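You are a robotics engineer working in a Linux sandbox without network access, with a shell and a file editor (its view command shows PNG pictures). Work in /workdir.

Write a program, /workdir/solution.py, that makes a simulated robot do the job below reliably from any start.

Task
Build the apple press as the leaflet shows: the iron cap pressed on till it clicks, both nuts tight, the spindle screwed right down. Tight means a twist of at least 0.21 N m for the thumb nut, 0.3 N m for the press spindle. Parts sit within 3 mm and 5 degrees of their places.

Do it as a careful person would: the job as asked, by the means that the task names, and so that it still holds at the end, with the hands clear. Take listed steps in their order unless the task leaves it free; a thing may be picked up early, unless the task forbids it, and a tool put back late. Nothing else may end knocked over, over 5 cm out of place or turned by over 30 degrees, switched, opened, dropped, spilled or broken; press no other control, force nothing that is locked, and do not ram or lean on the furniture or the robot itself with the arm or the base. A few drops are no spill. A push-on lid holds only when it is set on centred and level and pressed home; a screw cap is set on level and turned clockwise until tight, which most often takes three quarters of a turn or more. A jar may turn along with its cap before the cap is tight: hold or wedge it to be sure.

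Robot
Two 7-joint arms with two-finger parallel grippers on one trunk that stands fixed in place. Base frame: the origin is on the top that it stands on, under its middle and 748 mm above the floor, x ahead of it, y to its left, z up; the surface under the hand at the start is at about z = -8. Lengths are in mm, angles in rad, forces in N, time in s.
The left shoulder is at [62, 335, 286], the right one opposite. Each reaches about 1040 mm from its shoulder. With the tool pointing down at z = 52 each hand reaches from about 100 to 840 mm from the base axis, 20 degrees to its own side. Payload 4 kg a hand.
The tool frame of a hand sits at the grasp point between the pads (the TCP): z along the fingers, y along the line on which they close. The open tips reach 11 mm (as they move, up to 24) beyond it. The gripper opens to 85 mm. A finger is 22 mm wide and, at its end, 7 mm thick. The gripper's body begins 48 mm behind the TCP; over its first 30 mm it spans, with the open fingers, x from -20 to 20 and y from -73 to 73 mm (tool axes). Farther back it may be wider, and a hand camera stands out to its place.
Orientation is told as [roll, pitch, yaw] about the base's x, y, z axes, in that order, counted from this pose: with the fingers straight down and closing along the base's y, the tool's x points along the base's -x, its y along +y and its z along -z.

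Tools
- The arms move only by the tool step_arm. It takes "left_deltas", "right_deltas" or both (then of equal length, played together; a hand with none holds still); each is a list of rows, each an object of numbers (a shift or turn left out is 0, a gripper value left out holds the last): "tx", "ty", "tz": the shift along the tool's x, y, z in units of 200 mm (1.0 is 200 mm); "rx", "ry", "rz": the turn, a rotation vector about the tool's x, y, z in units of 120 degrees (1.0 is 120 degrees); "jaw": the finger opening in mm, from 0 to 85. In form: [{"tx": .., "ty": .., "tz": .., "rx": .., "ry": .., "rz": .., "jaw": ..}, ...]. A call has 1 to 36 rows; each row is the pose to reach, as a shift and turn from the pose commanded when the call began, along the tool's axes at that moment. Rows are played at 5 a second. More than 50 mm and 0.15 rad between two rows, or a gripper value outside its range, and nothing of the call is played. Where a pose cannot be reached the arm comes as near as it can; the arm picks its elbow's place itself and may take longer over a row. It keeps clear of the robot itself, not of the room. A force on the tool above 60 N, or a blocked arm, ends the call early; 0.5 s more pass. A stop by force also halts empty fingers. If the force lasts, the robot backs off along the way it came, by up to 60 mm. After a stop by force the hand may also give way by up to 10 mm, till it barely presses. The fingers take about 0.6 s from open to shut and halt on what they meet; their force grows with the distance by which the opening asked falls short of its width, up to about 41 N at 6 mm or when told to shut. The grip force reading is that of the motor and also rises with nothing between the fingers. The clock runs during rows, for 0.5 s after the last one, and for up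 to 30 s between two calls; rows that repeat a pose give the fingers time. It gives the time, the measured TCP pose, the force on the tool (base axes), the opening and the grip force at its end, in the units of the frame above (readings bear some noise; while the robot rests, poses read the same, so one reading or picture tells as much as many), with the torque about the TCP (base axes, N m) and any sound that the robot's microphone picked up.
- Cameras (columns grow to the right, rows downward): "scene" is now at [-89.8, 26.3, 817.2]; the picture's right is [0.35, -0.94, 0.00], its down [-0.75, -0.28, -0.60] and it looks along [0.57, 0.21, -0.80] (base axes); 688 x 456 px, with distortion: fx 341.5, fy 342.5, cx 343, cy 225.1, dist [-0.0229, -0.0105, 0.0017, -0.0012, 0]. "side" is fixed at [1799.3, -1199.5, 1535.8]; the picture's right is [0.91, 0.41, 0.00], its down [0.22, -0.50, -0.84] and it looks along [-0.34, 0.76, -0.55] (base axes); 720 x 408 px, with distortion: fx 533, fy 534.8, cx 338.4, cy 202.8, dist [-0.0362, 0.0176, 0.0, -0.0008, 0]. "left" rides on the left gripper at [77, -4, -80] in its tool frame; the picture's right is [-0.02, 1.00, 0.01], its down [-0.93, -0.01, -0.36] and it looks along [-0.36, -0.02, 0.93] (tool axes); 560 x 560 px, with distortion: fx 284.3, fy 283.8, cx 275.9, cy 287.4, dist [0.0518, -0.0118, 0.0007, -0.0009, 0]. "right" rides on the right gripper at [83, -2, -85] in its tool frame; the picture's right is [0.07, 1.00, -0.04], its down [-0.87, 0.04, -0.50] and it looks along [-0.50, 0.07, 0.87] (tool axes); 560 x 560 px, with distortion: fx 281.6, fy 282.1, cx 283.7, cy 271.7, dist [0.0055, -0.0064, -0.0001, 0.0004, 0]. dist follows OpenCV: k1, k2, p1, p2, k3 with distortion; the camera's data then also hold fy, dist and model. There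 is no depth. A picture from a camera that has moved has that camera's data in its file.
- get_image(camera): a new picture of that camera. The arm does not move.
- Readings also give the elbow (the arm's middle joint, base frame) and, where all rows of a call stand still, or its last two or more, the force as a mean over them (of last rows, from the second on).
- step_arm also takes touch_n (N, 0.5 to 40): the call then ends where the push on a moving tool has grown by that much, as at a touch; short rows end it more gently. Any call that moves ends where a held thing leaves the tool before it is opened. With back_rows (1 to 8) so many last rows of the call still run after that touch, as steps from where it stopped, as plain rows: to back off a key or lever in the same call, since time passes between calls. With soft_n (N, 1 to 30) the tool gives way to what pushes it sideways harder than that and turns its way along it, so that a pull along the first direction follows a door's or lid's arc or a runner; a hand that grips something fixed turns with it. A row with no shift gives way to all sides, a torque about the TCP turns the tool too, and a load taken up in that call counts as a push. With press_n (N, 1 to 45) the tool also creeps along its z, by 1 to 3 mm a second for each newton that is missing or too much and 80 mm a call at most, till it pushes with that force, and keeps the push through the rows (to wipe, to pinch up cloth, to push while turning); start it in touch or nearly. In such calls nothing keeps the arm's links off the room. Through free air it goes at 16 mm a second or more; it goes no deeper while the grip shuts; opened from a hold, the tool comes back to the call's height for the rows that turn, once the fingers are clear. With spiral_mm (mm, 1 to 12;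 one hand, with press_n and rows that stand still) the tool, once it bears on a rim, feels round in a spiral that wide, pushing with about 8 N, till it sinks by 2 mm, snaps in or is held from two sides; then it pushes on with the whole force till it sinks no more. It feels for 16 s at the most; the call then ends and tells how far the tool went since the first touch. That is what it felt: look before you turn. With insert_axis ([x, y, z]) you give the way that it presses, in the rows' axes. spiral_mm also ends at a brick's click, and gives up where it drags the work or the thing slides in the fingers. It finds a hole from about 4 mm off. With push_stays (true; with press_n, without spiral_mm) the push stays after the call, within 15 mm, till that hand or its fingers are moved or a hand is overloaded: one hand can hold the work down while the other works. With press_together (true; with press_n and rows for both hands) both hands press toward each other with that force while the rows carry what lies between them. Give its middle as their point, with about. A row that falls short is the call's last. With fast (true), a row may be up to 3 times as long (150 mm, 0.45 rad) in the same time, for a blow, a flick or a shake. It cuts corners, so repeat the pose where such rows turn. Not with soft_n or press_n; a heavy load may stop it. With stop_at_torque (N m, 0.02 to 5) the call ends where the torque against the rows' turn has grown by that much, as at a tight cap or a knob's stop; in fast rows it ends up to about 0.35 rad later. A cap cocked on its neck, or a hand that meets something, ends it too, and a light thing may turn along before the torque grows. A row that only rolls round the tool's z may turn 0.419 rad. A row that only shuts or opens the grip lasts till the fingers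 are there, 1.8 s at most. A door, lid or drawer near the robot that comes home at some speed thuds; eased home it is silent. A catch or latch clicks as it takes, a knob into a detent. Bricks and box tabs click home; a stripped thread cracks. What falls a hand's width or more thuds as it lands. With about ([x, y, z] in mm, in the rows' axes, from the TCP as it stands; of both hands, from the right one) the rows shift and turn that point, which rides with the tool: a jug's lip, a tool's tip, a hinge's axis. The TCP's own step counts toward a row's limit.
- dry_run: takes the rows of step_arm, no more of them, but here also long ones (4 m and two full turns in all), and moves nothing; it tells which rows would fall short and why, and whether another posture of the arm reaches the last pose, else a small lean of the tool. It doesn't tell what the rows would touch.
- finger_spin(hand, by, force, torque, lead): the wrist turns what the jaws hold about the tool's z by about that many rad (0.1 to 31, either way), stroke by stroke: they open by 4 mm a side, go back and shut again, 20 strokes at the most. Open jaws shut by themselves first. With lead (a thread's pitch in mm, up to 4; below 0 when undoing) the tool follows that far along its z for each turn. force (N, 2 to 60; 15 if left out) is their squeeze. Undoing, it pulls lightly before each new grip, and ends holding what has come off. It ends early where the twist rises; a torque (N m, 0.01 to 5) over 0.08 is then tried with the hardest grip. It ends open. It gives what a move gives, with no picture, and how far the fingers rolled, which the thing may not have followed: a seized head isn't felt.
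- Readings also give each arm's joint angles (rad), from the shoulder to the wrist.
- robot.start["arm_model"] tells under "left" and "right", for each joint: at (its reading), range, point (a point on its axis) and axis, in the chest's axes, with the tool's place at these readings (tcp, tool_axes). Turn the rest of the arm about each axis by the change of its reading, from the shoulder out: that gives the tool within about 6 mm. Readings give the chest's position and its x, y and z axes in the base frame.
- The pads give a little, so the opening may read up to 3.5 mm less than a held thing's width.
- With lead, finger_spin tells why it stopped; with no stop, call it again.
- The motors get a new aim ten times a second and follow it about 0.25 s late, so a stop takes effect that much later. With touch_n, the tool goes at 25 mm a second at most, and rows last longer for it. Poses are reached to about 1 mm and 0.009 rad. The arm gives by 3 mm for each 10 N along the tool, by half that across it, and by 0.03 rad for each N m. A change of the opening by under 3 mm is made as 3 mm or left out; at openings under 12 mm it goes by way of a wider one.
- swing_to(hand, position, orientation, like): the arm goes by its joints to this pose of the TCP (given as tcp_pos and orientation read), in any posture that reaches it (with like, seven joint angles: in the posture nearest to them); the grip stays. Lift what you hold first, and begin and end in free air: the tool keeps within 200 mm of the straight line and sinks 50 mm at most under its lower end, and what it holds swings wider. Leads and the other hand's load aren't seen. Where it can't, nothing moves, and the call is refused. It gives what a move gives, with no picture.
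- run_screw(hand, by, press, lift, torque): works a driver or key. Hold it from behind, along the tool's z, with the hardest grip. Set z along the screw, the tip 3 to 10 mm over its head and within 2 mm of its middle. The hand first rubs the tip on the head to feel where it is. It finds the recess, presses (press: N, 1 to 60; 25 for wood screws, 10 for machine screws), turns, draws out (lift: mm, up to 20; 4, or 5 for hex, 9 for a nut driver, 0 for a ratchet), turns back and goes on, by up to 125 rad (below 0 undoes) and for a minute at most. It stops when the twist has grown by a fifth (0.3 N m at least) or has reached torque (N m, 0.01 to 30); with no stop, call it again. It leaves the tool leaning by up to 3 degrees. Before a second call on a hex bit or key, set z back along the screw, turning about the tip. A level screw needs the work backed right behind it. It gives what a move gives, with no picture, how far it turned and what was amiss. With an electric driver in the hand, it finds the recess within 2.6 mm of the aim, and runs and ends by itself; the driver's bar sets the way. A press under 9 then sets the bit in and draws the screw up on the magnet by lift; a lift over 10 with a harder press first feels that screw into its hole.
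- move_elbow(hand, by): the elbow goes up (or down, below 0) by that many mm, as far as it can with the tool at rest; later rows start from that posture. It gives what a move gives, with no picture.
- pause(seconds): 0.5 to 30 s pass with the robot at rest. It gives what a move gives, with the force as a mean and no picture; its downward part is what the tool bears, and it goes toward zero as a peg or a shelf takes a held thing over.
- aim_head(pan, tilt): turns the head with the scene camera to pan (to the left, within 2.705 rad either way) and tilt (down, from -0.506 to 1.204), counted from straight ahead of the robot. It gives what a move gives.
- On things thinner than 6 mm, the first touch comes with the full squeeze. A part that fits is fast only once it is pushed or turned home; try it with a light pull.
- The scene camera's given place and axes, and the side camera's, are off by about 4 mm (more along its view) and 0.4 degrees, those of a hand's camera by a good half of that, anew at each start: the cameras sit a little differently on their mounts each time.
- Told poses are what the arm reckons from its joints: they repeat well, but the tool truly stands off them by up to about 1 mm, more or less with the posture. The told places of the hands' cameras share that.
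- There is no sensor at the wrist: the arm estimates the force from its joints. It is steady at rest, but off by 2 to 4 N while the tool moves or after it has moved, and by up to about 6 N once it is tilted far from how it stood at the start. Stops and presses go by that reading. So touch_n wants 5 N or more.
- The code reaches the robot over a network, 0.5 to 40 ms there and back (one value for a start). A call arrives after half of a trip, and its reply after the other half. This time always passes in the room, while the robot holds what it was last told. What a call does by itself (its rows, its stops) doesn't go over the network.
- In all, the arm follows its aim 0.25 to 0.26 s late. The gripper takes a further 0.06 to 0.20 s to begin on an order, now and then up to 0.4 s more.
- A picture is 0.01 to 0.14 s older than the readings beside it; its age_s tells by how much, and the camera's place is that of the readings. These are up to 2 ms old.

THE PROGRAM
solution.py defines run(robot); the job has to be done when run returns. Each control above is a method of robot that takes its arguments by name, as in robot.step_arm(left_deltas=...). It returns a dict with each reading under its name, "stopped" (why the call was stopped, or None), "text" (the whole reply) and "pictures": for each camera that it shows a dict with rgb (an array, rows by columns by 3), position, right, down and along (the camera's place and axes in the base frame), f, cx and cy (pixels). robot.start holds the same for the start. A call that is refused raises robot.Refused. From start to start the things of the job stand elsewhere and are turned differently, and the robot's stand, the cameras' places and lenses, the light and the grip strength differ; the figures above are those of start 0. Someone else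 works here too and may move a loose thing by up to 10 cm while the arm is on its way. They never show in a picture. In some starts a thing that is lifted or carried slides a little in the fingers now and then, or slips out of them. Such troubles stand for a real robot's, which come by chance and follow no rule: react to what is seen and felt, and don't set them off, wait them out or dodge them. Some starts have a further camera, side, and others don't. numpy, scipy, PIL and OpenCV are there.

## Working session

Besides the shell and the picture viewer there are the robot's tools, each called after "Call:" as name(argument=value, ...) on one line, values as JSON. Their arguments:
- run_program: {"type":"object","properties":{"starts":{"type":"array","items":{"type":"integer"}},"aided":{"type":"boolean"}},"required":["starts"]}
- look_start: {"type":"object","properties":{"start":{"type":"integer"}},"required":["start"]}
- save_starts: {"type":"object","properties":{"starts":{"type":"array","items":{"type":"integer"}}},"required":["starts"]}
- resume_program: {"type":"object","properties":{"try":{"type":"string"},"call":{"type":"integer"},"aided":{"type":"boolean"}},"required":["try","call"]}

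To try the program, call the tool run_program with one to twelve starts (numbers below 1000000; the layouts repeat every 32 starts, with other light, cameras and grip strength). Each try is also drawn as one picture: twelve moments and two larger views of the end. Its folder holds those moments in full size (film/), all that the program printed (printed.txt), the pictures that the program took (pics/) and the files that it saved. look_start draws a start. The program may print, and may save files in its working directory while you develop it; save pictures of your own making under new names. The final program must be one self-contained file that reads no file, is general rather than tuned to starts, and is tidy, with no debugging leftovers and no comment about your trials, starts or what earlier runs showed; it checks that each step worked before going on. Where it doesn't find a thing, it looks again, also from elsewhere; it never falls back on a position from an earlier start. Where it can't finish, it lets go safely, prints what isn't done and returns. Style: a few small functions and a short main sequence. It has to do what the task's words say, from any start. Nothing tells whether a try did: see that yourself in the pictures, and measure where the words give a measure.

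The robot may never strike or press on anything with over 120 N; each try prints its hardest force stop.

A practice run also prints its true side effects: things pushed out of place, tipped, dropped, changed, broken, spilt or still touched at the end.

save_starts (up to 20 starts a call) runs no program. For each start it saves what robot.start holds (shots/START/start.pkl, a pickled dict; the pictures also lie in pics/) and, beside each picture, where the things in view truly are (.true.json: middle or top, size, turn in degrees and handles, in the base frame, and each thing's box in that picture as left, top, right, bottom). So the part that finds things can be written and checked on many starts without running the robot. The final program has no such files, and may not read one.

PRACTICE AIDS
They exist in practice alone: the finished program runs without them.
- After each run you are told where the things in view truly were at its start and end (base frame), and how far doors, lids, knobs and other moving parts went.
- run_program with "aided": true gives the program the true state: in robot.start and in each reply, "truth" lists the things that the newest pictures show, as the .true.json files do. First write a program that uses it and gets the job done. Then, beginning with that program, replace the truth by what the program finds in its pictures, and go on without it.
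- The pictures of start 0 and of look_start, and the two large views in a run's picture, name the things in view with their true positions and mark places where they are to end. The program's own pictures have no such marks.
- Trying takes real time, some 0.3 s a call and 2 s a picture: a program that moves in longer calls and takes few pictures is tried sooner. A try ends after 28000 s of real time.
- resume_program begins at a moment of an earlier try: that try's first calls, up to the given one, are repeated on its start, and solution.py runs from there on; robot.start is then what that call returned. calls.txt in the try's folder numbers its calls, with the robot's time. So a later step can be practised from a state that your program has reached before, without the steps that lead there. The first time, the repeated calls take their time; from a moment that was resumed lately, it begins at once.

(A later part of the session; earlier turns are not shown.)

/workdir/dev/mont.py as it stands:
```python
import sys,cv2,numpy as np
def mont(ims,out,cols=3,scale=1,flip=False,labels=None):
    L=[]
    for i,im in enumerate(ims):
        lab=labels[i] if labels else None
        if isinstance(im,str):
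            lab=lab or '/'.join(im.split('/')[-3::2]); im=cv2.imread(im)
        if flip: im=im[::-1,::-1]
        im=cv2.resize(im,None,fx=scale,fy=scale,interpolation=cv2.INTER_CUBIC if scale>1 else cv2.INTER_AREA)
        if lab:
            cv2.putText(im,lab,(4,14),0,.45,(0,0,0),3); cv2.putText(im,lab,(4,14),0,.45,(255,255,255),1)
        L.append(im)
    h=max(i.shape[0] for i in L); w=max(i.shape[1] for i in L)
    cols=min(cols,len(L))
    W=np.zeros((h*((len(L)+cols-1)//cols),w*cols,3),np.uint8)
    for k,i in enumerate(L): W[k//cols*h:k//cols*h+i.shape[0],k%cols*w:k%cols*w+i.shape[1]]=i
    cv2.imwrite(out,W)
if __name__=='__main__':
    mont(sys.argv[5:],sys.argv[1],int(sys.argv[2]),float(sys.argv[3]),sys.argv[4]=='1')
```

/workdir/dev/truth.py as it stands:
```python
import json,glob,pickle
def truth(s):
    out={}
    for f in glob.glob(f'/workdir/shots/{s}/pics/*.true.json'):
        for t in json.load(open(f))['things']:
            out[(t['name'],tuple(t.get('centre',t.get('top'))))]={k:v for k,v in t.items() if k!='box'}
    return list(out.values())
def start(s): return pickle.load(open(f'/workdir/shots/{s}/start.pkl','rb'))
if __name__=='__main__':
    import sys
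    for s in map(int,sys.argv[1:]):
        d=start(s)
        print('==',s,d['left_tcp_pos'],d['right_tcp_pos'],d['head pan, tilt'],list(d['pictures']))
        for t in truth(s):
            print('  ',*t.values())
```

```bash
cd /workdir; cat src/e2_search.py src/d_arm.py
```

```text
# ---------------------------------------------------------------- finding the loose parts

def resting(shape, rotvec):
    """The pose of the shape when it is turned so and lies on the plane z = 0 with its middle over the origin."""
    points = carry(turn(rotvec), shape.edges[:, :3])
    return shift(*-(points.min(0) + points.max(0))[:2] / 2, -points[:, 2].min()) @ turn(rotvec)


def core(shape):
    """Points inside the shape's first solid."""
    a = np.linspace(0, 2 * PI, 16, endpoint=False)
    half = (shape.half[0] + max(shape.bore[0], 0) * (X + Y)) / 2
    return carry(shape.poses[0], np.c_[np.cos(a), np.sin(a), np.cos(3 * a + 0.5)] * half)


def tints(view, points, blockers=None):
    """Brightness, red over green and green over blue at the points, as logarithms; masked where they don't show."""
    red, green, blue = np.log(sample(view.image, view.pixels(points)[None])[0].clip(0) + 40).T
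    hidden = np.repeat(~view.shows(points, blockers), 3)
    return np.ma.array(np.c_[(red + green + blue) / 3, red - green, green - blue], mask=hidden)


class Search:
    """A search for parts in a set of views."""

    def __init__(self, bench, views, changes=()):
        self.bench, self.views, self.changes = bench, views, changes
        board = plane_grid(bench.on_board(34), (150, 370), 20).reshape(-1, 3)
        self.board = np.ma.median(np.ma.vstack([tints(view, board) for view in views]), 0)

    def colour_match(self, part, patches):
        """For each patch of points, how well its colour suits the part, from 0 to 1."""
        points, others = np.vstack(patches), self.bench.things(part)
        seen = np.ma.array([tints(view, points, others) for view in self.views])
        tint, slack = TINTS[part.kind]
        off = np.ma.median(seen.reshape(len(seen), len(patches), -1, 3), 2) - self.board - tint
        return np.ma.median(1 / (1 + ((off / slack) ** 2).sum(2) ** 1.5), 0).filled(0)

    def likeness(self, part, poses):
        return self.colour_match(part, [carry(pose, core(part.shape)) for pose in poses])

    def credit(self, part, score, pose):
        """The score, less a share if few views show the place, it has not changed, or it was tried in vain."""
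        seen = [sample(c.map, c.view.pixels(carry(pose, core(part.shape)))[None] / 2)[0] for c in self.changes]
        changed, known = np.reshape(seen, (-1, 2)).sum(0)
        views = len(self.views_of(part.middle(pose)))
        doubts = sum(kind == part.kind and norm(place - part.middle(pose)) < 5 for kind, place in self.bench.refuted)
        return score * min(0.4 + (changed + 6) / (known + 10), 1) * views / (views + 1.5) * 0.7 ** doubts

    def settled(self, part, pose):
        """The pose, tilted and lowered till the part rests on the board or on the table beside it."""
        bench, middle, points = self.bench, part.middle(pose), carry(pose, part.shape.edges[:, :3])
        heights = points[:, 2] - bench.board[2, 3]
        beside = BOARD.at(bench.board, bench.size).distance(points - np.outer(heights + 1, Z)) > 0
        x, y, z = linprog(Z, (middle - points) * (1, 1, 0) - Z, heights + BOARD_THICKNESS * bench.size * beside,
                          bounds=[(-0.25, 0.25), (-0.25, 0.25), (None, None)]).x
        return about(shift(*middle), np.r_[0, 0, z, y, -x, 0]) @ pose

    def views_of(self, point):
        return sorted((v for v in self.views if v.shows(point[None])[0]), key=lambda v: norm(v.eye - point))[:6]

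    def scored(self, part, pose, things):
        """How well the edges that the part shares with no other thing and its colour bear the pose out; and the pose."""
        edges = support(part.shape.at(pose), self.views_of((pose @ part.shape.poses[0])[:3, 3]), things.swollen(1.5))[0]
        return edges / part.clarity * self.likeness(part, [pose])[0], pose

    def refined(self, part, pose, things, spread=(3, 3, 3, 0.1, 0.1, 0.1)):
        """The score and the pose of the part's best fit near this pose."""
        middle = (pose @ part.shape.poses[0])[:3, 3]
        pose = fit(part.shape, pose, self.views_of(middle), spread, things, shift(*middle), (7, 4, 2))
        return self.scored(part, pose, things)

    def right_way_round(self, part, pose, things):
        """The pose, or the same end for end if that is where the views show the part's foot."""
        def evidence(pose):
            if part.kind in HOLDERS and abs(pose[2, 2]) > 0.9:
                return pose[2, 2]
            marks = join(SHAPES[part.kind], edges=FOOT_MARKS[part.kind]).at(pose, self.bench.size)
            score, count = support(marks, self.views_of(part.middle(pose)), things)
            return (score - 0.25) * count

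        return max(pose, self.refined(part, part.end_for_end(pose), things)[1], key=evidence)

    def polished(self, part, pose, things, tries):
        """Like refined, but it also tries so many other leans, and prefers a part that rests by itself."""
        best = self.refined(part, pose, things)
        for a in np.arange(tries) * 2.4:
            lean = about(shift(*(best[1] @ part.shape.poses[0])[:3, 3]), np.r_[0, 0, 0, np.cos(a), np.sin(a), 0] / 9)
            best = max(best, self.refined(part, lean @ best[1], things), key=lambda found: found[0])
        if tries and part.kind in FOOT_MARKS:
            best = self.refined(part, self.right_way_round(part, best[1], things), things)
        rested = self.refined(part, self.settled(part, best[1]), things, (3, 3, 0.2, 0, 0, 0.1))
        return rested if rested[0] > best[0] - 0.1 else best

    def guesses(self, part, rotvec, drop, most):
        bench, rest = self.bench, resting(part.shape, rotvec)
        shape = part.shape.at(rest)
        sweep = 2 * PI if any(rotvec) else PI if part.kind in OBLONG else 0.01
        headings = np.arange(0, sweep, 3 / norm(shape.edges[:, :2], axis=1).max())
        scores, spots = zip(*candidates(shape, self.views, bench.on_board(34, 0, -drop), (290, 560), headings, 300))
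        order = np.argsort(-np.multiply(scores, self.likeness(part, [spot @ rest for spot in spots])))
        clear = bench.surroundings().distance([spot[:3, 3] + 25 * Z for spot in spots]) > 10
        poses = (self.settled(part, spots[k] @ rest) for k in order if clear[k])
        return list(itertools.islice((pose for pose in poses if bench.has_room(part, pose, -4)), most))

    def fallen(self, part):
        """Poses in which the part may have come to lie, on or against other things, where the views have changed."""
        points, scores = changed_spots(self.bench, self.changes)
        scores, poses = scores * self.colour_match(part, points[:, None]) ** 0.5, []
        for _ in range(6):
            spot = points[scores.argmax()]
            poses += tumbled_poses(part, self.changes, spot, 6)
            scores[norm(points - spot, axis=1) < 45] = 0
        return poses

    def add(self, kind, count, rests, hints, least):
        """Adds up to so many parts of this kind to the bench: resting in one of these ways, as hinted, or fallen."""
        bench, probe = self.bench, Part(kind, np.eye(4), self.bench.size)
        things, poses = bench.things(), hints + bench.holders(kind) + (self.fallen(probe) if self.changes else [])
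        for rotvec, drop in itertools.product(rests, (0, 10)):
            poses += self.guesses(probe, rotvec, drop, 2 * count + 10)

        def ranked(found):
            return sorted((f for f in found if bench.has_room(probe, f[1], -3)), key=lambda f: -self.credit(probe, *f))

        found = ranked(self.refined(probe, pose, things) for pose in poses)[:3 * count + 1]
        found = [self.polished(probe, pose, things, 12 * (k < 2)) for k, (_, pose) in enumerate(found)]
        for _ in range(count):
            things = bench.things()
            found = ranked(self.scored(probe, pose, things) for _, pose in found)
            for score, pose in [f for f in found if f[0] > least][:1]:
                bench.parts.append(Part(kind, pose, bench.size, score))
                if kind != "stave" or score < 0.45 or _ == count - 1: log("found", kind, round(score, 2), round(self.credit(probe, 1, pose), 2), probe.middle(pose).round(), pose[2, :3], "next", max([round(self.scored(probe, f[1], bench.things())[0], 2) for f in ranked(found)], default=0))
# ---------------------------------------------------------------- arms

UPPER_ARM, FOREARM, HAND = 421.0, 314.4, 309.6


class Arm:
    """One arm.  A stance is its wrist's radius, bearing and height, the tool's axis and the wrist's roll."""

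    def __init__(self, robot, side):
        self.robot, self.side = robot, side
        joints = robot.start["arm_model"][side]["point"]
        self.shoulder = np.r_[joints[0][:2], joints[1][2]] + robot.start["chest position"]
        self.mount_error, self.offset, self.heard_click = np.eye(4), np.zeros(3), False
        self.held, self.hold, self.grip = None, None, None
        self.note(robot.start)
        self.jaw = min(self.opening, 85)
        self.mount = inv(self.pose) @ View(robot.start["pictures"][side]).pose

    def note(self, reply):
        read = {name: np.array(reply[f"{self.side}_{name}"])
                for name in ("tcp_pos", "orientation", "force", "torque", "opening", "elbow")}
        self.pose = shift(*read["tcp_pos"] + self.offset)
        self.pose[:3, :3] = Rotation.from_euler("xyz", read["orientation"]).as_matrix() * (-1, 1, -1)
        self.force, self.torque, self.elbow = read["force"], read["torque"], read["elbow"]
        self.opening, self.reply = float(read["opening"]), reply
        self.heard_click |= bool(re.search("heard.*(snap|click)", reply["text"]))
        return reply

    def is_at(self, pose, slack):
        off = between(self.pose, pose)
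        return max(norm(off[:3]), 170 * norm(off[3:])) < slack

    def rows(self, poses):
        steps = (between(np.eye(4), inv(self.pose) @ pose) / np.repeat([200, 120 * DEG], 3) for pose in poses)
        return [dict(zip(("tx", "ty", "tz", "rx", "ry", "rz"), step.tolist()), jaw=float(self.jaw)) for step in steps]

    def play(self, poses, **options):
        for first in range(0, len(poses), 36):
            batch = poses[first:first + 36]
            self.note(self.robot.step_arm(**{f"{self.side}_deltas": self.rows(batch)}, **options))
            if self.held and (self.opening < 1 or "left the tool" in (self.reply["stopped"] or "")):
                part, self.held = self.held, None
                raise Failed(f"the {part.kind} slipped out of the fingers")
            if self.reply["stopped"] or not self.is_at(batch[-1], 12):
                break
        return self.reply

    def slide(self, goal, pace=20.0, **options):
        """Moves straight to the goal, by pace mm a row."""
        step = between(self.pose, goal)
        count = int(max(norm(step[:3]), 330 * norm(step[3:])) / pace) + 1
        return self.play([nudged(self.pose, step * (k + 1) / count) for k in range(count)], **options)

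    def lift(self, height, pace=20.0, **options):
        return self.slide(shift(z=height) @ self.pose, pace, **options)

    def creep(self, place, heights):
        """Brings what it holds down toward the place in steps, each of which makes up for what it was off by."""
        self.slide(shift(z=heights[0]) @ place @ inv(self.hold))
        for height in heights[1:]:
            off = between(self.pose @ self.hold, shift(z=height) @ place)
            self.slide(nudged(self.pose @ self.hold, off * (0.7, 0.7, 1, 0, 0, 0.7)) @ inv(self.hold))

    def roll(self, angle, pitch=0.0, **options):
        """Turns the hand clockwise about its own axis, along a thread of this pitch.  Returns the twist on it."""
        angles = np.linspace(0, angle, int(abs(angle) / (0.14 if pitch else 0.2)) + 2)[1:]
        self.play([self.pose @ turn(Z * a) @ shift(z=a * pitch / (2 * PI)) for a in angles], **options)
        return self.torque[2]

    def set_jaw(self, opening):
        self.jaw = np.clip(opening, 0, 85)
        self.play([self.pose])

    def press(self, force, rows=4, **options):
        """Bears straight down with this force."""
        return self.play([self.pose] * rows, press_n=force, **options)

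    def view(self):
        picture = self.robot.get_image(camera=self.side)["pictures"][self.side]
        picture["position"] = picture["position"] + self.offset
        return View(picture, self.mount_error, hand_shape(self.opening).at(self.pose))

    def body(self):
        """The hand with what it holds, or else with its fingers all along their way to the opening asked."""
        if self.held:
            return join(hand_shape(self.opening), self.held.shape.at(self.hold))
        openings = np.linspace(self.jaw, self.opening, int(abs(self.jaw - self.opening) / 20 + 1.9))
        return join(*map(hand_shape, openings))

    def elbow_for(self, wrist):
        span = norm(wrist - self.shoulder)
        ahead = unit(wrist - self.shoulder)
        along = (UPPER_ARM ** 2 - FOREARM ** 2 + span ** 2) / (2 * span)
        return self.shoulder + ahead * along + unit(Z - ahead * ahead[2]) * np.sqrt(max(UPPER_ARM ** 2 - along ** 2, 0))

    def unrolled(self, wrist, axis):
        """The tool's pose with the last joint in the middle of its range."""
        return frame(wrist + HAND * axis, axis, wrist - self.elbow_for(wrist))

    def stance(self, pose):
        axis = pose[:3, 2]
        wrist = pose[:3, 3] - HAND * axis
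        x, y = (wrist - self.shoulder)[:2]
        rolled = pose[:3, 0] @ self.unrolled(wrist, axis)[:3, :3]
        bearing = np.arctan2(y, x)
        return np.r_[np.hypot(x, y), bearing, wrist[2], axis @ turn(Z * bearing)[:3, :3],
                     np.arctan2(rolled[1], rolled[0])]

    def pose_at(self, stance):
        swung = turn(Z * stance[1])[:3, :3]
        wrist = self.shoulder * (1, 1, 0) + swung[:, 0] * stance[0] + Z * stance[2]
        return self.unrolled(wrist, swung @ unit(stance[3:6])) @ turn(Z * stance[6])

    def leeway(self, stance):
        """About how many mm the stance is from the end of the arm's reach or from the other arm; below 0 beyond."""
        apart = np.hypot(stance[0] * np.cos(stance[1]), stance[0] * np.sin(stance[1]) + 2 * self.shoulder[1])
        wrist = self.shoulder * (1, 1, 0) + (stance[0], 0, stance[2])
        span, forearm, axis = norm(wrist - self.shoulder), unit(wrist - self.elbow_for(wrist)), unit(stance[3:6])
        bend, hinge = np.arccos(np.clip(forearm @ axis, -1, 1)), unit(np.cross(forearm, axis))
        return min(728 - span, span - 265, stance[0] - 190, apart - 145,
                   200 * min(2.0 - bend, bend - 0.3, hinge[1] + 0.3, 2.9 - abs(stance[6])))

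    def reaches(self, pose):
        return self.leeway(self.stance(pose)) > 0

    def clearance(self, pose, body, room):
        """How near the body at this pose, or the arm behind it, comes to the room."""
        wrist = carry(pose, -HAND * Z)
        elbow = self.elbow_for(wrist)
        links = np.vstack([np.linspace(self.shoulder, elbow, 16)[4:], np.linspace(elbow, wrist, 10)])
        return min(gap(body.at(pose), room), room.distance(links).min() - 45)

    def raised(self, stance, height):
        """The stance with the TCP at least this high, drawn in or out as far as the reach asks."""
        stance = stance + np.eye(7)[2] * max(0, height - self.pose_at(stance)[2, 3])
        while self.leeway(stance) < 0 and abs(stance[0] - 380) > 10:
            stance[0] += 10 * np.sign(380 - stance[0])
        return stance

    def leg(self, a, b, pace):
        """Stances from a to b, in steps that move no point of the hand by much more than pace."""
        turned = abs(b[1] - a[1]) + abs(b[6] - a[6]) + 2 * norm(b[3:6] - a[3:6])
        length = norm((b - a)[:3] * (1, max(a[0], b[0]), 1)) + 130 * turned
        return np.linspace(a, b, int(length / pace) + 2)

    def leg_is_free(self, a, b, body, room, need):
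        stances, k = self.leg(a, b, 4), 0
        while k < len(stances):
            clear = self.clearance(self.pose_at(stances[k]), body, room)
            if clear < need or self.leeway(stances[k]) < min(self.leeway(a), self.leeway(b), 0) - 4:
                return False
            k += max(2, int((clear - need / 2) / 4))
        return True

    def way_up(self, pose, height, body, room):
        """Stances that lead from the pose up to the height: straight, or after a step up, back or aside."""
        start, clear = self.stance(pose), self.clearance(pose, body, room)
        need = min(14, 0.6 * clear, clear - 1)
        for length, direction in ((0, Z), *itertools.product((50, 100, 160), (Z, -pose[:3, 2], X, -X, Y, -Y))):
            step = self.stance(shift(*length * direction) @ pose)
            way = [start, step, self.raised(step, height)]
            if (self.leeway(step) >= min(self.leeway(start), 0)
                    and all(self.leg_is_free(a, b, body, room, need) for a, b in zip(way, way[1:]))):
                return way
        return None

    def route(self, goal, body, room, hazards):
        """The corners of a free way up, across and down to the goal; if it can be, across above the hazards."""
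        ends, lowest = (self.pose, goal), min(self.pose[2, 3], goal[2, 3])
        heights = np.arange(lowest, max(lowest + 1, 470), 25)
        for across, height in itertools.product(((join(room, hazards), 18), (room, 6)), heights):
            if self.leg_is_free(*(self.raised(self.stance(end), height) for end in ends), body, *across):
                up, down = (self.way_up(end, height, body, room) for end in ends)
                if up and down and self.leg_is_free(up[-1], down[-1], body, *across):
                    return up + down[::-1]
        raise Failed("no free way for the arm")

    def follow(self, corners, **options):
        """Goes through the corners with the elbow kept on top, and tells whether it got to the last."""
        poses = [self.pose]
        for a, b in zip(corners, corners[1:]):
            if not np.allclose(a, b) or b is corners[-1]:
                fine = [self.pose_at(stance) for stance in self.leg(a, b, 2)]
                for pose in fine:
                    step, left = between(poses[-1], pose), norm(pose[:3, 3] - fine[-1][:3, 3])
                    if norm(step[:3]) > min(44, 12 + left) or norm(step[3:]) > 0.113:
                        poses.append(pose)
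                poses.append(fine[-1])
        tilted = np.cumsum(norm(np.diff(np.array(poses)[:, :3, 2], axis=0), axis=1)) // 0.35
        for stretch in np.split(np.array(poses[1:]), np.flatnonzero(np.diff(tilted)) + 1):
            if self.play(stretch, **options)["stopped"]:
                raise Failed(self.reply["stopped"])
            if not self.is_at(stretch[-1], 12):
                return False
            if not self.is_at(stretch[-1], 3):
                self.slide(stretch[-1])
            self.raise_elbow()
            if not self.is_at(stretch[-1], 3.5):
                return False
        return True

    def raise_elbow(self):
        sag = self.elbow_for(carry(self.pose, -HAND * Z))[2] - self.elbow[2]
        if sag > 15:
            self.note(self.robot.move_elbow(hand=self.side, by=float(sag)))
            sag2 = self.elbow_for(carry(self.pose, -HAND * Z))[2] - self.elbow[2]
            if sag > 50 or sag2 > 15: log("elbow", round(sag), round(sag2), *extra(self.reply))

    def straighten(self):
        """Goes up into a posture with the elbow on top and the wrist in the middle of its range."""
        if self.pose[2, 3] < 370:
            self.lift(370 - self.pose[2, 3], 40)
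        bearing = self.stance(self.pose)[1]
        pose = self.pose_at(np.r_[400, bearing, 700, -Z, 0])
        angles = Rotation.from_matrix(pose[:3, :3] * (-1, 1, -1)).as_euler("xyz")
        like = [float(-np.sign(self.shoulder[1]) * bearing), 0.3, 0, 1.3, 0, 1.5, 0]
        self.note(self.robot.swing_to(hand=self.side, position=pose[:3, 3].tolist(), orientation=angles.tolist(),
                                      like=like))
```

```bash
cd /workdir; cat src/c_vision.py; cat dev/hooks.py dev/drops.py build.sh
```

```text
# ---------------------------------------------------------------- fitting models to pictures

class View:
    """An undistorted picture with its camera's pose and the hand that blocks a part of it."""

    def __init__(self, picture, mount_error=np.eye(4), hand=None):
        self.focal = np.array([picture["f"], picture.get("fy", picture["f"])])
        self.centre = np.array([picture["cx"], picture["cy"]])
        self.size = np.array(picture["rgb"].shape[1::-1])
        lens = np.r_[np.c_[np.diag(self.focal), self.centre], [Z]]
        maps = cv2.initUndistortRectifyMap(lens, np.array(picture.get("dist", [0.0] * 5)), None, lens,
                                           tuple(self.size), cv2.CV_32FC1)
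        image = cv2.remap(picture["rgb"].astype(np.float32), *maps, cv2.INTER_CUBIC, borderMode=cv2.BORDER_REPLICATE)
        self.image = cv2.GaussianBlur(image, (0, 0), 0.7)
        self.pose = frame(picture["position"], picture["along"], picture["right"]) @ mount_error
        self.hand = hand and hand.swollen(1.5, slice(12))

    @property
    def eye(self):
        return self.pose[:3, 3]

    def pixels(self, points):
        p = (points - self.eye) @ self.pose[:3, :3]
        return self.centre + self.focal * p[..., :2] / np.maximum(p[..., 2:], 1e-3)

    def shows(self, points, *blockers):
        pixels = self.pixels(points)
        shown = ((pixels > 10) & (pixels < self.size - 11)).all(1)
        for shape in (self.hand, *blockers):
            if shape is not None and shown.any():
                for some in np.array_split(np.flatnonzero(shown), len(points) // 2000 + 1):
                    shown[some] = ~shape.hides(points[some], self.eye)
        return shown

    def edges_of(self, shape, blockers=None):
        edges = shape.outline(self.eye)
        return edges[self.shows(edges[:, :3], shape, blockers)]


def sample(image, pixels, how=cv2.INTER_LINEAR):
    return cv2.remap(image, pixels.astype(np.float32), None, how, borderMode=cv2.BORDER_REPLICATE)


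def grain(image, blur):
    """Per pixel, the direction of the edges nearby as a complex number of twice their angle, 0 to 1 long."""
    gx, gy = (cv2.Scharr(image, -1, *order, scale=1 / 32) for order in ((1, 0), (0, 1)))
    xx, yy, xy = ((a * b).sum(2) for a, b in ((gx, gx), (gy, gy), (gx, gy)))
    field = np.dstack([yy - xx, -2 * xy]) / (xx + yy + 30)[..., None]
    return cv2.GaussianBlur(field, (0, 0), blur)


def edge_matches(view, edges, reach):
    """For each edge point: the pixels that it moves across its edge per mm, and the picture's edges there."""
    points = edges[:, :3]
    pixels = view.pixels(points)
    along = unit(view.pixels(points + edges[:, 3:] * 0.1) - pixels)
    across = along[:, ::-1] * (1, -1)
    slopes = np.stack([((view.pixels(points + axis * 0.1) - pixels) * across).sum(1) * 10 for axis in (X, Y, Z)], 1)
    steps = np.arange(-reach - 1, reach + 1.1, 0.5)
    probes = pixels[:, None] + across[:, None] * steps[:, None]
    left, middle, right = (sample(view.image, probes + along[:, None] * k, cv2.INTER_CUBIC) for k in (-1, 0, 1))
    profile = (left + middle + right) / 3
    rise, skew = norm(profile[:, 2:] - profile[:, :-2], axis=2), norm(right - left, axis=2)[:, 2:-2] / 2
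    before, peak, after = rise[:, :-2], rise[:, 1:-1], rise[:, 2:]
    offsets = steps[2:-2] + (0.25 * (after - before) / np.maximum(2 * peak - before - after, 1e-6)).clip(-1, 1)
    strength = ((peak > before) & (peak >= after)) * peak ** 2 / (peak ** 2 + 8 * skew ** 2 + 30)
    return slopes, offsets, strength


def best_step(slopes, offsets, strength, so_far, reach):
    """The change of the unknowns, in units of their spread, that lays the model's edges on the picture's."""
    step = np.zeros(slopes.shape[1])
    for blur in np.geomspace(reach / 2, reach / 4, 8):
        weight = strength * np.exp(-0.5 * ((offsets - (slopes @ step)[:, None]) / blur) ** 2)
        weight /= (weight.sum(1, keepdims=True) + 0.3) * 4 * blur ** 2
        step = np.linalg.solve(slopes.T @ (slopes * weight.sum(1)[:, None]) + np.eye(len(step)),
                               slopes.T @ (weight * offsets).sum(1) - so_far)
    return step


def twist_slopes(slopes, points, pivot):
    """The slopes for a shift along and a turn about the pivot's axes."""
    return np.hstack([slopes @ pivot[:3, :3], np.cross(points - pivot[:3, 3], slopes) @ pivot[:3, :3]])


def about(pivot, step):
    return pivot @ nudged(np.eye(4), step) @ inv(pivot)


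def fit(shape, pose, views, spread, blockers=None, pivot=None, reaches=(5, 3, 2)):
    """The pose near this one that suits the views best; spread tells how far it may be off at the pivot."""
    pivot = shift(*pose[:3, 3]) if pivot is None else pivot
    spread, so_far = np.asarray(spread, float), np.zeros(6)
    for reach in reaches:
        placed, rows = shape.at(about(pivot, so_far * spread) @ pose), []
        for view in views:
            edges = view.edges_of(placed, blockers)
            if len(edges):
                slopes, offsets, strength = edge_matches(view, edges, reach)
                rows.append((twist_slopes(slopes, edges[:, :3], pivot) * spread, offsets, strength))
        if rows:
            so_far += best_step(*map(np.vstack, zip(*rows)), so_far, reach)
    return about(pivot, so_far * spread) @ pose


def support(shape, views, blockers=None):
    """The share of the shape's visible edge points that the views bear out, and their number."""
    found = [np.zeros(0)]
    for view in views:
        edges = view.edges_of(shape, blockers)
        if len(edges):
            slopes, offsets, strength = edge_matches(view, edges, 3)
            slack = np.hypot(0.7, 0.5 * norm(slopes, axis=1))[:, None]
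            found.append((strength * np.exp(-0.5 * (offsets / slack) ** 2)).max(1))
    found = np.concatenate(found)
    return found.sum() / (len(found) + 5), len(found)


def best_fit(shape, poses, views, spread, blockers, pivot=None, trust=0.05):
    """The support and pose of the best of the fits from these poses; the others have to beat the first by trust."""
    fits = [fit(shape, pose, views, spread, blockers, pivot, (4, 2)) for pose in poses]
    scores = [support(shape.at(pose), views, blockers)[0] + trust * (pose is fits[0]) for pose in fits]
    pose = fit(shape, fits[np.argmax(scores)], views, spread, blockers, pivot, (3, 2))
    return support(shape.at(pose), views, blockers)[0], pose


def calibrate(pose, size, views, doubt, reaches=(8, 6, 4, 3, 2, 2)):
    """Fits the press's pose and size with the error of the camera's mount; doubt is in mm, across and upward."""
    across, upward = doubt
    spread = np.r_[across, across, upward, 0, 0, across / 200, across / 400, 2, 2, 4, 0.005, 0.005, 0.005]
    so_far, error = np.zeros(13), np.eye(4)
    for reach in reaches:
        rows = []
        for view in views:
            edges = view.edges_of(PRESS.at(pose, size))
            slopes, offsets, strength = edge_matches(view, edges, reach)
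            points = edges[:, :3]
            slopes = np.c_[twist_slopes(slopes, points, shift(*pose[:3, 3])),
                           (slopes * (points - pose[:3, 3])).sum(1), -twist_slopes(slopes, points, view.pose)]
            rows.append((slopes * spread, offsets, strength))
        step = best_step(*map(np.vstack, zip(*rows)), so_far, reach)
        so_far += step
        step *= spread
        pose, size, change = nudged(pose, step), size * (1 + step[6]), nudged(np.eye(4), step[7:])
        error = error @ change
        for view in views:
            view.pose = view.pose @ change
    return pose, size, error


def plane_grid(area, half, cell):
    xs, ys = (np.arange(-h, h + 0.1, cell) for h in half)
    return carry(area, np.dstack([*np.meshgrid(xs, ys), np.zeros((len(ys), len(xs)))]))


def grain_on(grid, views):
    """The edge directions that the views agree on in the plane of the grid."""
    total, count = 0, 0
    for view in views:
        coarse = grid[::4, ::4]
        shown = view.shows(coarse.reshape(-1, 3)).reshape(coarse.shape[:2]).astype(np.float32)
        shown = cv2.resize(shown, grid.shape[1::-1])[..., None]
        total = total + grain(sample(view.image, view.pixels(grid)), 0.8) * shown
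        count = count + shown
    return total / (count + 0.7)


def candidates(shape, views, area, half, headings, most, cell=1.5):
    """The scores and poses in the area where the shape's outline from above shows best in the views."""
    above = 1e5 * Z + (3, 2, 0)
    edges = shape.outline(above)
    edges = edges[~shape.hides(edges[:, :3], above) & (np.abs(edges[:, 5]) < 0.5)]
    covered = (norm(edges[:, None, :2] - edges[:, :2], axis=2) < 1) & (edges[:, None, 2] < edges[:, 2] - 1)
    edges = edges[~covered.any(1)]
    levels = np.round((edges[:, 2] - edges[:, 2].max()) / 10)
    grid = plane_grid(area, half, cell)
    fields = {level: grain_on(grid + Z * edges[levels == level, 2].mean(), views) for level in np.unique(levels)}
    radius = int(norm(edges[:, :2], axis=1).max() / cell) + 2
    best, best_heading = np.zeros((2, *grid.shape[:2]), np.float32)
    for heading in headings:
        score = 0
        for level, field in fields.items():
            turned = carry_edges(turn(Z * heading), edges[levels == level])
            columns, rows = (np.round(turned[:, :2] / cell).astype(int) + radius).T
            angles = 2 * np.arctan2(turned[:, 4], turned[:, 3])
            for channel, weights in enumerate((np.cos(angles), np.sin(angles))):
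                kernel = np.zeros((2 * radius + 1,) * 2, np.float32)
                np.add.at(kernel, (rows, columns), weights / len(edges))
                score += cv2.filter2D(field[..., channel], -1, kernel, borderType=cv2.BORDER_CONSTANT)
        best, best_heading = np.maximum(score, best), np.where(score > best, heading, best_heading)
    peaks = np.argwhere(best == cv2.dilate(best, np.ones((7, 7), np.uint8)))
    peaks = peaks[np.argsort(-best[tuple(peaks.T)])[:most]]
    return [(best[r, c], frame(grid[r, c], Z, area[:3, 0]) @ turn(Z * best_heading[r, c])) for r, c in peaks]


def greenest_spot(views):
    """Where the views show the most of the press's dark green over the table."""
    grid = plane_grid(shift(500, 0, 40), (400, 650), 5)
    total = 0
    for view in views:
        shown = view.shows(grid.reshape(-1, 3)).reshape(grid.shape[:2])
        red, green, blue = np.log(sample(view.image, view.pixels(grid)).clip(0) + 8).transpose(2, 0, 1)
        total = total + np.minimum(green - red + 0.05, blue - red + 0.2).clip(0, 0.3) * (green > blue) * shown
    total = cv2.blur(total, (25, 25))
    return grid[np.unravel_index(total.argmax(), total.shape)]


# ---- dev hooks
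import pickle, time
np.set_printoptions(suppress=True, linewidth=170, precision=2)
def vec(p): return (between(np.eye(4), p) * [1, 1, 1, 57.3, 57.3, 57.3]).round(2)
NAMES = {"oak stave": "stave", "drain ring": "ring", "spout sieve": "sieve", "basket hoop": "hoop", "wooden plunger": "plunger", "cross beam": "beam", "iron cap": "cap"}
def truth_parts(things, size):
    out = []
    for t in things:
        if t["name"] in NAMES:
            out.append(Part(NAMES[t["name"]], shift(*t["centre"][:2], t["foot_top_z"][0]) @ turn(Z * t["yaw"] * DEG), size))
    return out
def extra(r): return [l for l in r["text"].split("\n") if not l.startswith(("left_", "right_", "chest", "head", "time", "left joints", "right joints"))]
def say(arm, tag, goal=None):
    r = arm.reply
    print(f"{r['time_s']:6.1f} {tag}", "" if goal is None else (between(goal, arm.pose) * [1, 1, 1, 57.3, 57.3, 57.3]).round(2), "f", arm.force, "t", arm.torque, "o", arm.opening, r[arm.side + "_gripper_force"], extra(r))
def log(*a): print("      ", *[(round(float(x[0]), 2), x[1]) if isinstance(x, tuple) else x for x in a])
_init = View.__init__
def _keep(self, picture, mount_error=np.eye(4), hand=None):
    _init(self, picture, mount_error, hand); self.picture = picture
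View.__init__ = _keep
def pack(v): return dict(picture=v.picture, pose=v.pose, hand=v.hand and vars(v.hand))
_dumps = []
def dump(b, views):
    _dumps.append(1)
    if len(_dumps) < 12 and "FakeRobot" not in globals():
        pickle.dump(dict(press=b.press, board=b.board, size=b.size, views=[pack(v) for v in views], errors=[a.mount_error for a in b.arms], mounts=[a.mount for a in b.arms], parts=[(p.kind, p.pose, p.built_in) for p in b.parts]), open("survey.pkl" if len(_dumps) == 1 else f"survey{len(_dumps)}.pkl", "wb"))
        for v in views: del v.picture
        print("   [survey%d]" % len(_dumps))
_note = Arm.note
_events = []
def _n(self, reply):
    r = _note(self, reply)
    for l in extra(r):
        if any(w in l for w in ("heard", "leant", "blocked", "left the", "leaves", "slid", "60 N")) and reply is not self.robot.start:
            print("  **", r["time_s"], l); _events.append((r["time_s"], l[:50])) if "thud" not in l else 0
    return r
Arm.note = _n
if "run" in globals():
    _run, _print, _mis = run, print, []
    def print(*a, **k):
        if a and a[0] == "!! MISHAP" and "let fall" not in a[3]: _mis.append((*a[1:3], a[3][8:48], a[4]))
        _print(*a, **k)
    def run(robot):
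        t = time.time()
        try: _run(robot)
        finally: _print(" " * 2500 * ("STATE" not in globals())); _print("SUMMARY", _mis, _events, "cpu", round(time.process_time()), "real", round(time.time() - t), "MB", __import__("resource").getrusage(0).ru_maxrss // 1024)

# ---- practice harness: lets parts go on purpose, to exercise the recovery
RATE = {"stave": 0.17}
_state = dict(rng=None, left=None, jaw=None)
_play = Arm.play
def _dropping(self, poses, **options):
    b = _state["bench"]
    if _state["left"] is None or not self.held:
        return _play(self, poses, **options)
    if _state["left"] >= len(poses) or "press_n" in options:
        _state["left"] -= len(poses)
        return _play(self, poses, **options)
    k, _state["left"] = max(_state["left"], 0), None
    if k > 30:
        _play(self, poses[:k - 20], **options); poses, k = poses[k - 20:], 20
    rows = self.rows(list(poses[:k + 2]) + [poses[:k + 2][-1]] * 2)
    for r in rows[k:]: r["jaw"] = float(self.grip.free)
    self.note(self.robot.step_arm(**{f"{self.side}_deltas": rows}))
    print("!! LET FALL", self.held.kind, self.reply["time_s"], carry(inv(b.press), self.pose[:3, 3]).round())
    _events.append((self.reply["time_s"], "FALL " + self.held.kind))
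    self.note(self.robot.step_arm(**{f"{self.side}_deltas": self.rows([self.pose])}))
    self.held = None
    raise Failed("let fall")
_binit = Bench.__init__
def _bi(self, robot):
    _binit(self, robot); _state["bench"] = self
    _state["rng"] = np.random.default_rng(int(robot.start["pictures"]["left"]["rgb"].sum()))
    Arm.play = _dropping
Bench.__init__ = _bi
_do = do_step
def do_step(bench, number):
    kind, rng = leaflet(bench)[number][0], _state["rng"]
    _state["left"] = int(rng.integers(4, 34)) if rng.random() < RATE.get(kind, 0.35) else None
    try: _do(bench, number)
    except (Failed, bench.robot.Refused) as e:
        print("!! GAVE UP", number, kind); _events.append((number, "GAVE UP " + kind))
        if kind in ("plunger", "beam") or sum("GAVE UP" in e[1] for e in _events) > 1: raise
def screw_down(bench, part, place):
    pass
_confirm = confirm
def confirm(bench, part, place):
    if part.kind in THREADS: part.built_in = True
    else: _confirm(bench, part, place)
#!/bin/bash
cd /workdir; cat src/*.py "$@" > solution.py; python3 -m py_compile solution.py
```

```bash
cd /workdir; ./build.sh dev/hooks.py; (cd dev; timeout 500 python3 smoke.py 028_start69 3 | tail -8); for r in runs/025_* runs/028_*; do echo $r $(grep -h "slipped out" $r/printed.txt | grep MISHAP | sed 's/.*MISHAP \([0-9]* [0-9]*\).*the \([a-z]*\) slipped.*/\1 \2;/' | tr '\n' ' '); done
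```

```text
447 calls
!! MISHAP 3 1 Failed('the stave slipped out of the fingers') 79.0 ['']
The press is built.
SUMMARY [(3, 1, "the stave slipped out of the fingers')", 79.0)] [(251.0, 'heard a click')] cpu 68 real 69 MB 276
runs/025_start46
runs/025_start47
runs/025_start48
runs/025_start49
runs/025_start50
runs/025_start51
runs/025_start52
runs/025_start53
runs/025_start54
runs/025_start55
runs/025_start56
runs/025_start57
runs/028_start58
runs/028_start59
runs/028_start60
runs/028_start61
runs/028_start62 14 1 cap;
runs/028_start63
runs/028_start64 15 1 beam;
runs/028_start67
runs/028_start68
runs/028_start69 15 2 beam;
runs/028_start70
runs/028_start71
```

```bash
cd /workdir; for n in 116 117; do echo "=== $n"; grep -n "LET FALL nut" -A 40 runs/029_start$n/printed.txt | cut -c1-170 | grep -v "elbow\| at \[\|shut\|down \[\|host" | head -60; done
```

```text
=== 116
210:!! LET FALL nut 1086.8 [ 30. -92. 284.]
211-!! MISHAP 17 1 Failed('let fall') 1088.5 []
213-       in seat? [ 0.13 -0.07  9.8  -0.48  0.24 -0.  ] 0.19
214-       gone nut 0.03 [654.41 141.75   7.58]
215-       found nut 0.45 0.73 [552. 134.   8.] [0. 0. 1.] next 0
216-   [survey5]
217-!! MISHAP 17 2 Failed('the nut cannot be gripped where it lies') 1176.3 []
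218-       in seat? [ 0.16  0.07  9.65 -0.27  0.09  0.  ] 0.19
219-       gone nut 0.29 [552.52 134.29   7.53]
220-       found nut 0.29 0.73 [553. 134.   8.] [-0.  0.  1.] next 0
221-   [survey6]
222-!! MISHAP 17 3 Failed('the nut cannot be gripped where it lies') 1284.5 []
223-       in seat? [-0.07  0.07  9.81 -0.24  0.36  0.  ] 0.19
224-       gone nut 0.23 [552.55 134.57   7.62]
225-       found nut 0.35 0.73 [553. 135.  13.] [-0.01  0.01 -1.  ] next 0
226-   [survey7]
227-       studied [553. 134.   7.] [-0. -0.  1.] 0.28
228-!! MISHAP 17 4 Failed('the nut cannot be gripped where it lies') 1458.9 []
229-       in seat? [-0.2  -0.17  8.66 -0.23  0.4  -0.  ] 0.16
230-       gone nut 0.14 [552.74 134.22   7.39]
231-   [survey8]
232-!! MISHAP 17 5 Failed('no loose nut is to be seen') 1564.4 []
233-!! GAVE UP 17 nut
234-       studied [547. 586.  12.] [-0.06  0.99  0.09] 0.32
235-== spindle left 2 85 1.7 True
236-       pregrasp [ 0.66 -0.18  0.46 -0.16 -0.4  -0.75] (0.39, 126)
239-       hold [-0.48  0.22  0.57 -0.03  0.85  0.13] 0.45
242-The press is built.
243-                                                                                                                                                                      
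244-SUMMARY [(15, 1, "the beam slipped out of the fingers')", 942.3), (17, 2, "the nut cannot be gripped where it lies'", 1176.3), (17, 3, "the nut cannot be gripped wher
=== 117
180:!! LET FALL nut 886.3 [138. -83. 260.]
181-!! MISHAP 17 1 Failed('let fall') 887.4 []
182-       in seat? [ 1.19  0.26  8.16 -0.16  0.64 -0.  ] 0.19
183-       gone nut 0.04 [641.08 232.56  16.41]
184-       found nut 0.51 0.8 [628. 253.  18.] [ 0. -0. -1.] next 0
185-   [survey5]
187-       studied [628. 253.  18.] [-0. -0. -1.] 0.51
188-== nut left 0 180 3.3 False
189-       pregrasp [-0.42  0.31  0.01 -0.06  0.01 -0.  ] (0.53, 131)
192-       hold [ 0.69  0.11 -0.33 -0.    0.64  0.  ] 0.54
195-       studied [489.  -1.  18.] [-0.  0. -1.] 0.52
196-== nut left 0 180 3.3 False
197-       pregrasp [-0.24  0.02  0.   -0.05  0.01 -0.  ] (0.48, 131)
200-       hold [ 0.8   0.41 -0.27 -0.02  0.28  0.  ] 0.54
203-       studied [488.  -1.  18.] [-0. -0. -1.] 0.51
204-== nut left 0 180 3.3 False
205-       pregrasp [-0.28 -0.02  0.02  0.06  0.   -0.  ] (0.51, 131)
208-       hold [0.96 0.22 0.05 0.02 1.82 0.  ] 0.48
211-       studied [491.  -1.  18.] [-0.  0. -1.] 0.5
212-== nut left 0 180 3.3 False
213-       pregrasp [-0.15 -0.12  0.02 -0.06  0.02  0.  ] (0.53, 133)
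216-       hold [ 0.31  0.13 -1.23  0.01  1.23 -0.  ] 0.5
219-       studied [490.  -2.  18.] [ 0. -0. -1.] 0.48
220-== nut left 0 180 3.3 False
```

```bash
cd /workdir; sed -n 220,300p runs/029_start117/printed.txt | cut -c1-150 | grep -v "elbow\| at \[\|shut\|down \[\|host\|pregrasp\|hold " | head -40; cat dev/t29.py dev/t27.py dev/t38.py dev/t31.py
```

```text
== nut left 0 180 3.3 False
       studied [490.  -2.  18.] [ 0. -0. -1.] 0.5
!! MISHAP 17 2 Failed('the nut cannot be brought to its place') 1434.9 []
       in seat? [ 1.33  0.17  7.92 -1.8   0.4  -0.07] 0.2
   [survey6]
       studied [490.  -2.  18.] [ 0. -0. -1.] 0.52
== nut right 0 180 3.3 False
       studied [489.  -2.  18.] [-0.  0. -1.] 0.53
== nut right 0 180 3.3 False
       studied [490.  -1.  18.] [ 0.  0. -1.] 0.54
== nut right 0 180 3.3 False
       studied [488.  -2.  18.] [ 0.  0. -1.] 0.53
== nut right 0 180 3.3 False
       studied [490.  -1.  18.] [ 0.  0. -1.] 0.52
== nut right 0 180 3.3 False
       studied [489.  -1.  18.] [ 0.  0. -1.] 0.51
!! MISHAP 17 3 Failed('the nut cannot be brought to its place') 1955.3 []
       in seat? [-0.16  0.25  8.32  0.26  0.22  0.01] 0.17
   [survey7]
       studied [490.  -1.  18.] [ 0. -0. -1.] 0.49
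== nut left 0 180 3.3 False
       studied [489.  -1.  18.] [ 0. -0. -1.] 0.51
== nut left 0 180 3.3 False
       studied [489.  -1.  18.] [ 0. -0. -1.] 0.51
== nut left 0 180 3.3 False
       studied [490.  -1.  18.] [ 0. -0. -1.] 0.5
== nut left 0 180 3.3 False
# offline plan for fallen parts
from t27 import *
def one(a):
    r,k,step=a.split(':'); b,V=later(r,k); b.parts=[]
    for p in pickle.load(open(f'../runs/{r}/parts{k}.pkl','rb')): b.parts.append(Part(p[0],p[1],b.size)); b.parts[-1].built_in=p[2]
    kind,seat=leaflet(b)[int(step)]; out=[a]
    for p in [p for p in b.parts if p.kind==kind and p.pose[2,2]<0.97]:
        for n in range(5):
            t=time.process_time()
            try: m,last=next_move(b,[p],seat._replace(pose=mouth(kind,seat.pose)))
            except Failed as e: out.append(f'FAIL({time.process_time()-t:.0f}s)'); break
            s0,s1=round(slant(m.part.pose@m.grip.pose)/DEG),round(slant(m.seat.pose@m.grip.pose)/DEG)
            out.append(f'{kind[:2]}{m.arm.side[0].upper()}{s0}/{s1}w{m.grip.width:.0f}c{m.grip.cost:.1f}'+('' if last else f'>{m.seat.pose[2,:3].round()}')+f'({time.process_time()-t:.0f}s)')
            b.arm=m.arm; p.pose=m.seat.pose
            if last: b.parts.remove(p); break
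        out.append('|')
    return ' '.join(out)
for r in Pool(2).imap(one,sys.argv[1:]): print(r,flush=True)
# offline take_stock on later surveys
from S import *
from multiprocessing import Pool
import io,contextlib
cv2.setNumThreads(1)
if '-v' in sys.argv: VERBOSE=sys.argv.remove('-v')
def later(r,k):
    b=bench_of(r); d=pickle.load(open(f'../runs/{r}/survey{k}.pkl','rb')); V=[unpack(v) for v in d['views']]
    b.parts=[Part(p[0],p[1],b.size) for p in b.saved]; b.first_views,b.first_things=b.views,b.things()
    b.press=d['press']; b.parts=[]
    for p in d['parts']:
        if p[1][2,2]>0.9 or p[0]=='spindle': b.parts.append(Part(p[0],p[1],b.size)); b.parts[-1].built_in=p[2]
    return b,V
def one(a):
    r,k=a.split(':'); b,V=later(r,k); f=io.StringIO(); t=time.process_time()
    with contextlib.redirect_stdout(f): take_stock(b,V)
    pickle.dump([(p.kind,p.pose,p.built_in) for p in b.parts],open(f'../runs/{r}/parts{k}.pkl','wb'))
    return f"{a} n={len(b.parts)} {time.process_time()-t:.0f}s\n"+f.getvalue()
if __name__=='__main__':
    for r in Pool(2).imap(one,sys.argv[1:]): print(r,end='',flush=True)
# t38.py RUN K x,y,z [x,y,z...]: crops round points in survey K with the known parts drawn
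from t27 import *
r,k=sys.argv[1:3]; b=bench_of(r); d=pickle.load(open(f'../runs/{r}/survey{k if k!="1" else ""}.pkl','rb')); V=[unpack(v) for v in d['views']]
P=[Part(p[0],p[1],b.size) for p in d['parts']]; ims=[]
for a in sys.argv[3:]:
    c=np.array(eval(a),float); W=sorted((v for v in V if v.shows(c[None])[0]),key=lambda v:norm(v.eye-c))
    for v in (W*5)[:5]:
        uv=v.pixels(c); R=80*v.focal[0]/norm(v.eye-c); s=150/R
        im=cv2.warpAffine(np.uint8(v.image.clip(0,255))[:,:,::-1],np.array([[s,0,150-s*uv[0]],[0,s,150-s*uv[1]]]),(300,300),flags=cv2.INTER_CUBIC)
        for p in P:
            if norm(p.middle()-c)<70:
                for q in (v.pixels(v.edges_of(p.shape.at(p.pose))[:,:3])-uv)*s+150: cv2.circle(im,tuple(np.int32(q)),1,(255,0,0),-1)
        ims.append(im)
mont(ims,'../view/a.png',5)
# plans from every rest (and upside down) for each kind
from S import *
from multiprocessing import Pool
cv2.setNumThreads(1)
def one(a):
    r,kind=a; b=bench_of(r); b.parts=[Part(p[0],p[1],b.size) for p in b.saved]
    for k,seat in leaflet(b):
        p=[p for p in b.parts if p.kind==k and not p.built_in][0]
        if k==kind: break
        p.pose,p.built_in=seat.pose,True
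    out=[r,kind]
    for rv in RESTS[kind][1:]+[X*PI]*(kind in('cap','hoop','ring')):
      for h in (0.3,2.4,4.5)[:1 if rv[0]==PI else 3]:
        p.pose=free_spots(b,p,3)[-1]@turn(Z*h)@resting(p.shape,rv); out.append(f'\n   {rv.round(1)} {h}:')
        for n in range(5):
            t=time.process_time()
            try: m,last=next_move(b,[p],seat._replace(pose=mouth(kind,seat.pose)))
            except Failed as e: out.append(f'FAIL({time.process_time()-t:.0f}s)'); break
            s0,s1=round(slant(m.part.pose@m.grip.pose)/DEG),round(slant(m.seat.pose@m.grip.pose)/DEG)
            out.append(f'{m.arm.side[0].upper()}{s0}/{s1}w{m.grip.width:.0f}c{m.grip.cost:.1f}'+('' if last else f'>{m.seat.pose[2,:3].round()}')+f'({time.process_time()-t:.0f}s)')
            b.arm=m.arm; p.pose=m.seat.pose
            if last: break
    return ' '.join(out)
for r in Pool(2).imap(one,[(sys.argv[1],k) for k in sys.argv[2:]]): print(r,flush=True)
```

```bash
cd /workdir; cat dev/S.py dev/ed.py; ls runs/029_start116
```

```text
import glob,sys,time,pickle
sys.path.insert(0,'/workdir/dev')
for _f in sorted(glob.glob('/workdir/src/*.py')): exec(compile(open(_f).read(),_f,'exec'))
from geo import load
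from mont import mont
from truth import truth,start
np.set_printoptions(suppress=True,linewidth=170,precision=2)
def overlay(view,shapes,size=300,blockers=None,pad=10,full=False):
    E=np.vstack([view.edges_of(s,blockers) for s in shapes]); uv=view.pixels(E[:,:3])
    if full or not len(uv): lo=np.zeros(2); k=size/view.size.max()
    else: lo=uv.min(0)-pad; k=size/(uv.max(0)+pad-lo).max()
    im=cv2.warpAffine(np.clip(view.image[:,:,::-1],0,255).astype(np.uint8),np.array([[k,0,-k*lo[0]],[0,k,-k*lo[1]]]),(size,size),flags=cv2.INTER_CUBIC)
    for a in np.round((uv-lo)*k).astype(int):
        if k>1.5: cv2.circle(im,tuple(a),1,(255,0,0),-1)
        else: im[min(a[1],size-1),min(a[0],size-1)]=(255,60,0)
    return im
del run
exec(open('/workdir/dev/hooks.py').read())
def unpack(d):
    v=View(d['picture']); v.pose=d['pose']; v.hand=d['hand'] and Shape(**d['hand']); return v
class FakeRobot:
    def __init__(s,n): s.start=start(n%32)
def bench_of(run):
    n=int(run.rstrip('/').split('start')[-1]); d=pickle.load(open(f'/workdir/runs/{run}/survey.pkl','rb'))
    b=Bench(FakeRobot(n)); b.press,b.size,b.views=d['press'],d['size'],[unpack(v) for v in d['views']]; b.n=n
    b.board=d.get('board',b.press); b.saved=d.get('parts')
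    return b
import json
from PIL import Image
def pic(run,n):
    f=glob.glob(f'/workdir/runs/{run}/pics/{int(n):03d}_*.png')[0]
    d=json.load(open(f[:-3]+'json')); d['rgb']=np.array(Image.open(f).convert('RGB'))
    return View(d,pickle.load(open(f'/workdir/runs/{run}/survey.pkl','rb'))['errors']['right' in f])

def sub(f, a, b, n=1):
    import glob
    p=glob.glob('/workdir/src/'+f+'*')[0]; s=open(p).read()
    assert s.count(a)>=1, (f, a)
    open(p,'w').write(s.replace(a,b,n))
def span(f, start, end, new):
    import glob
    p=glob.glob('/workdir/src/'+f+'*')[0]; s=open(p).read()
    i=s.index(start); j=s.index(end,i) if end else len(s)
    open(p,'w').write(s[:i]+new+s[j:])
calls.txt
film
film.png
pics
printed.txt
solution.py
survey.pkl
survey2.pkl
survey3.pkl
survey4.pkl
survey5.pkl
survey6.pkl
survey7.pkl
survey8.pkl
```

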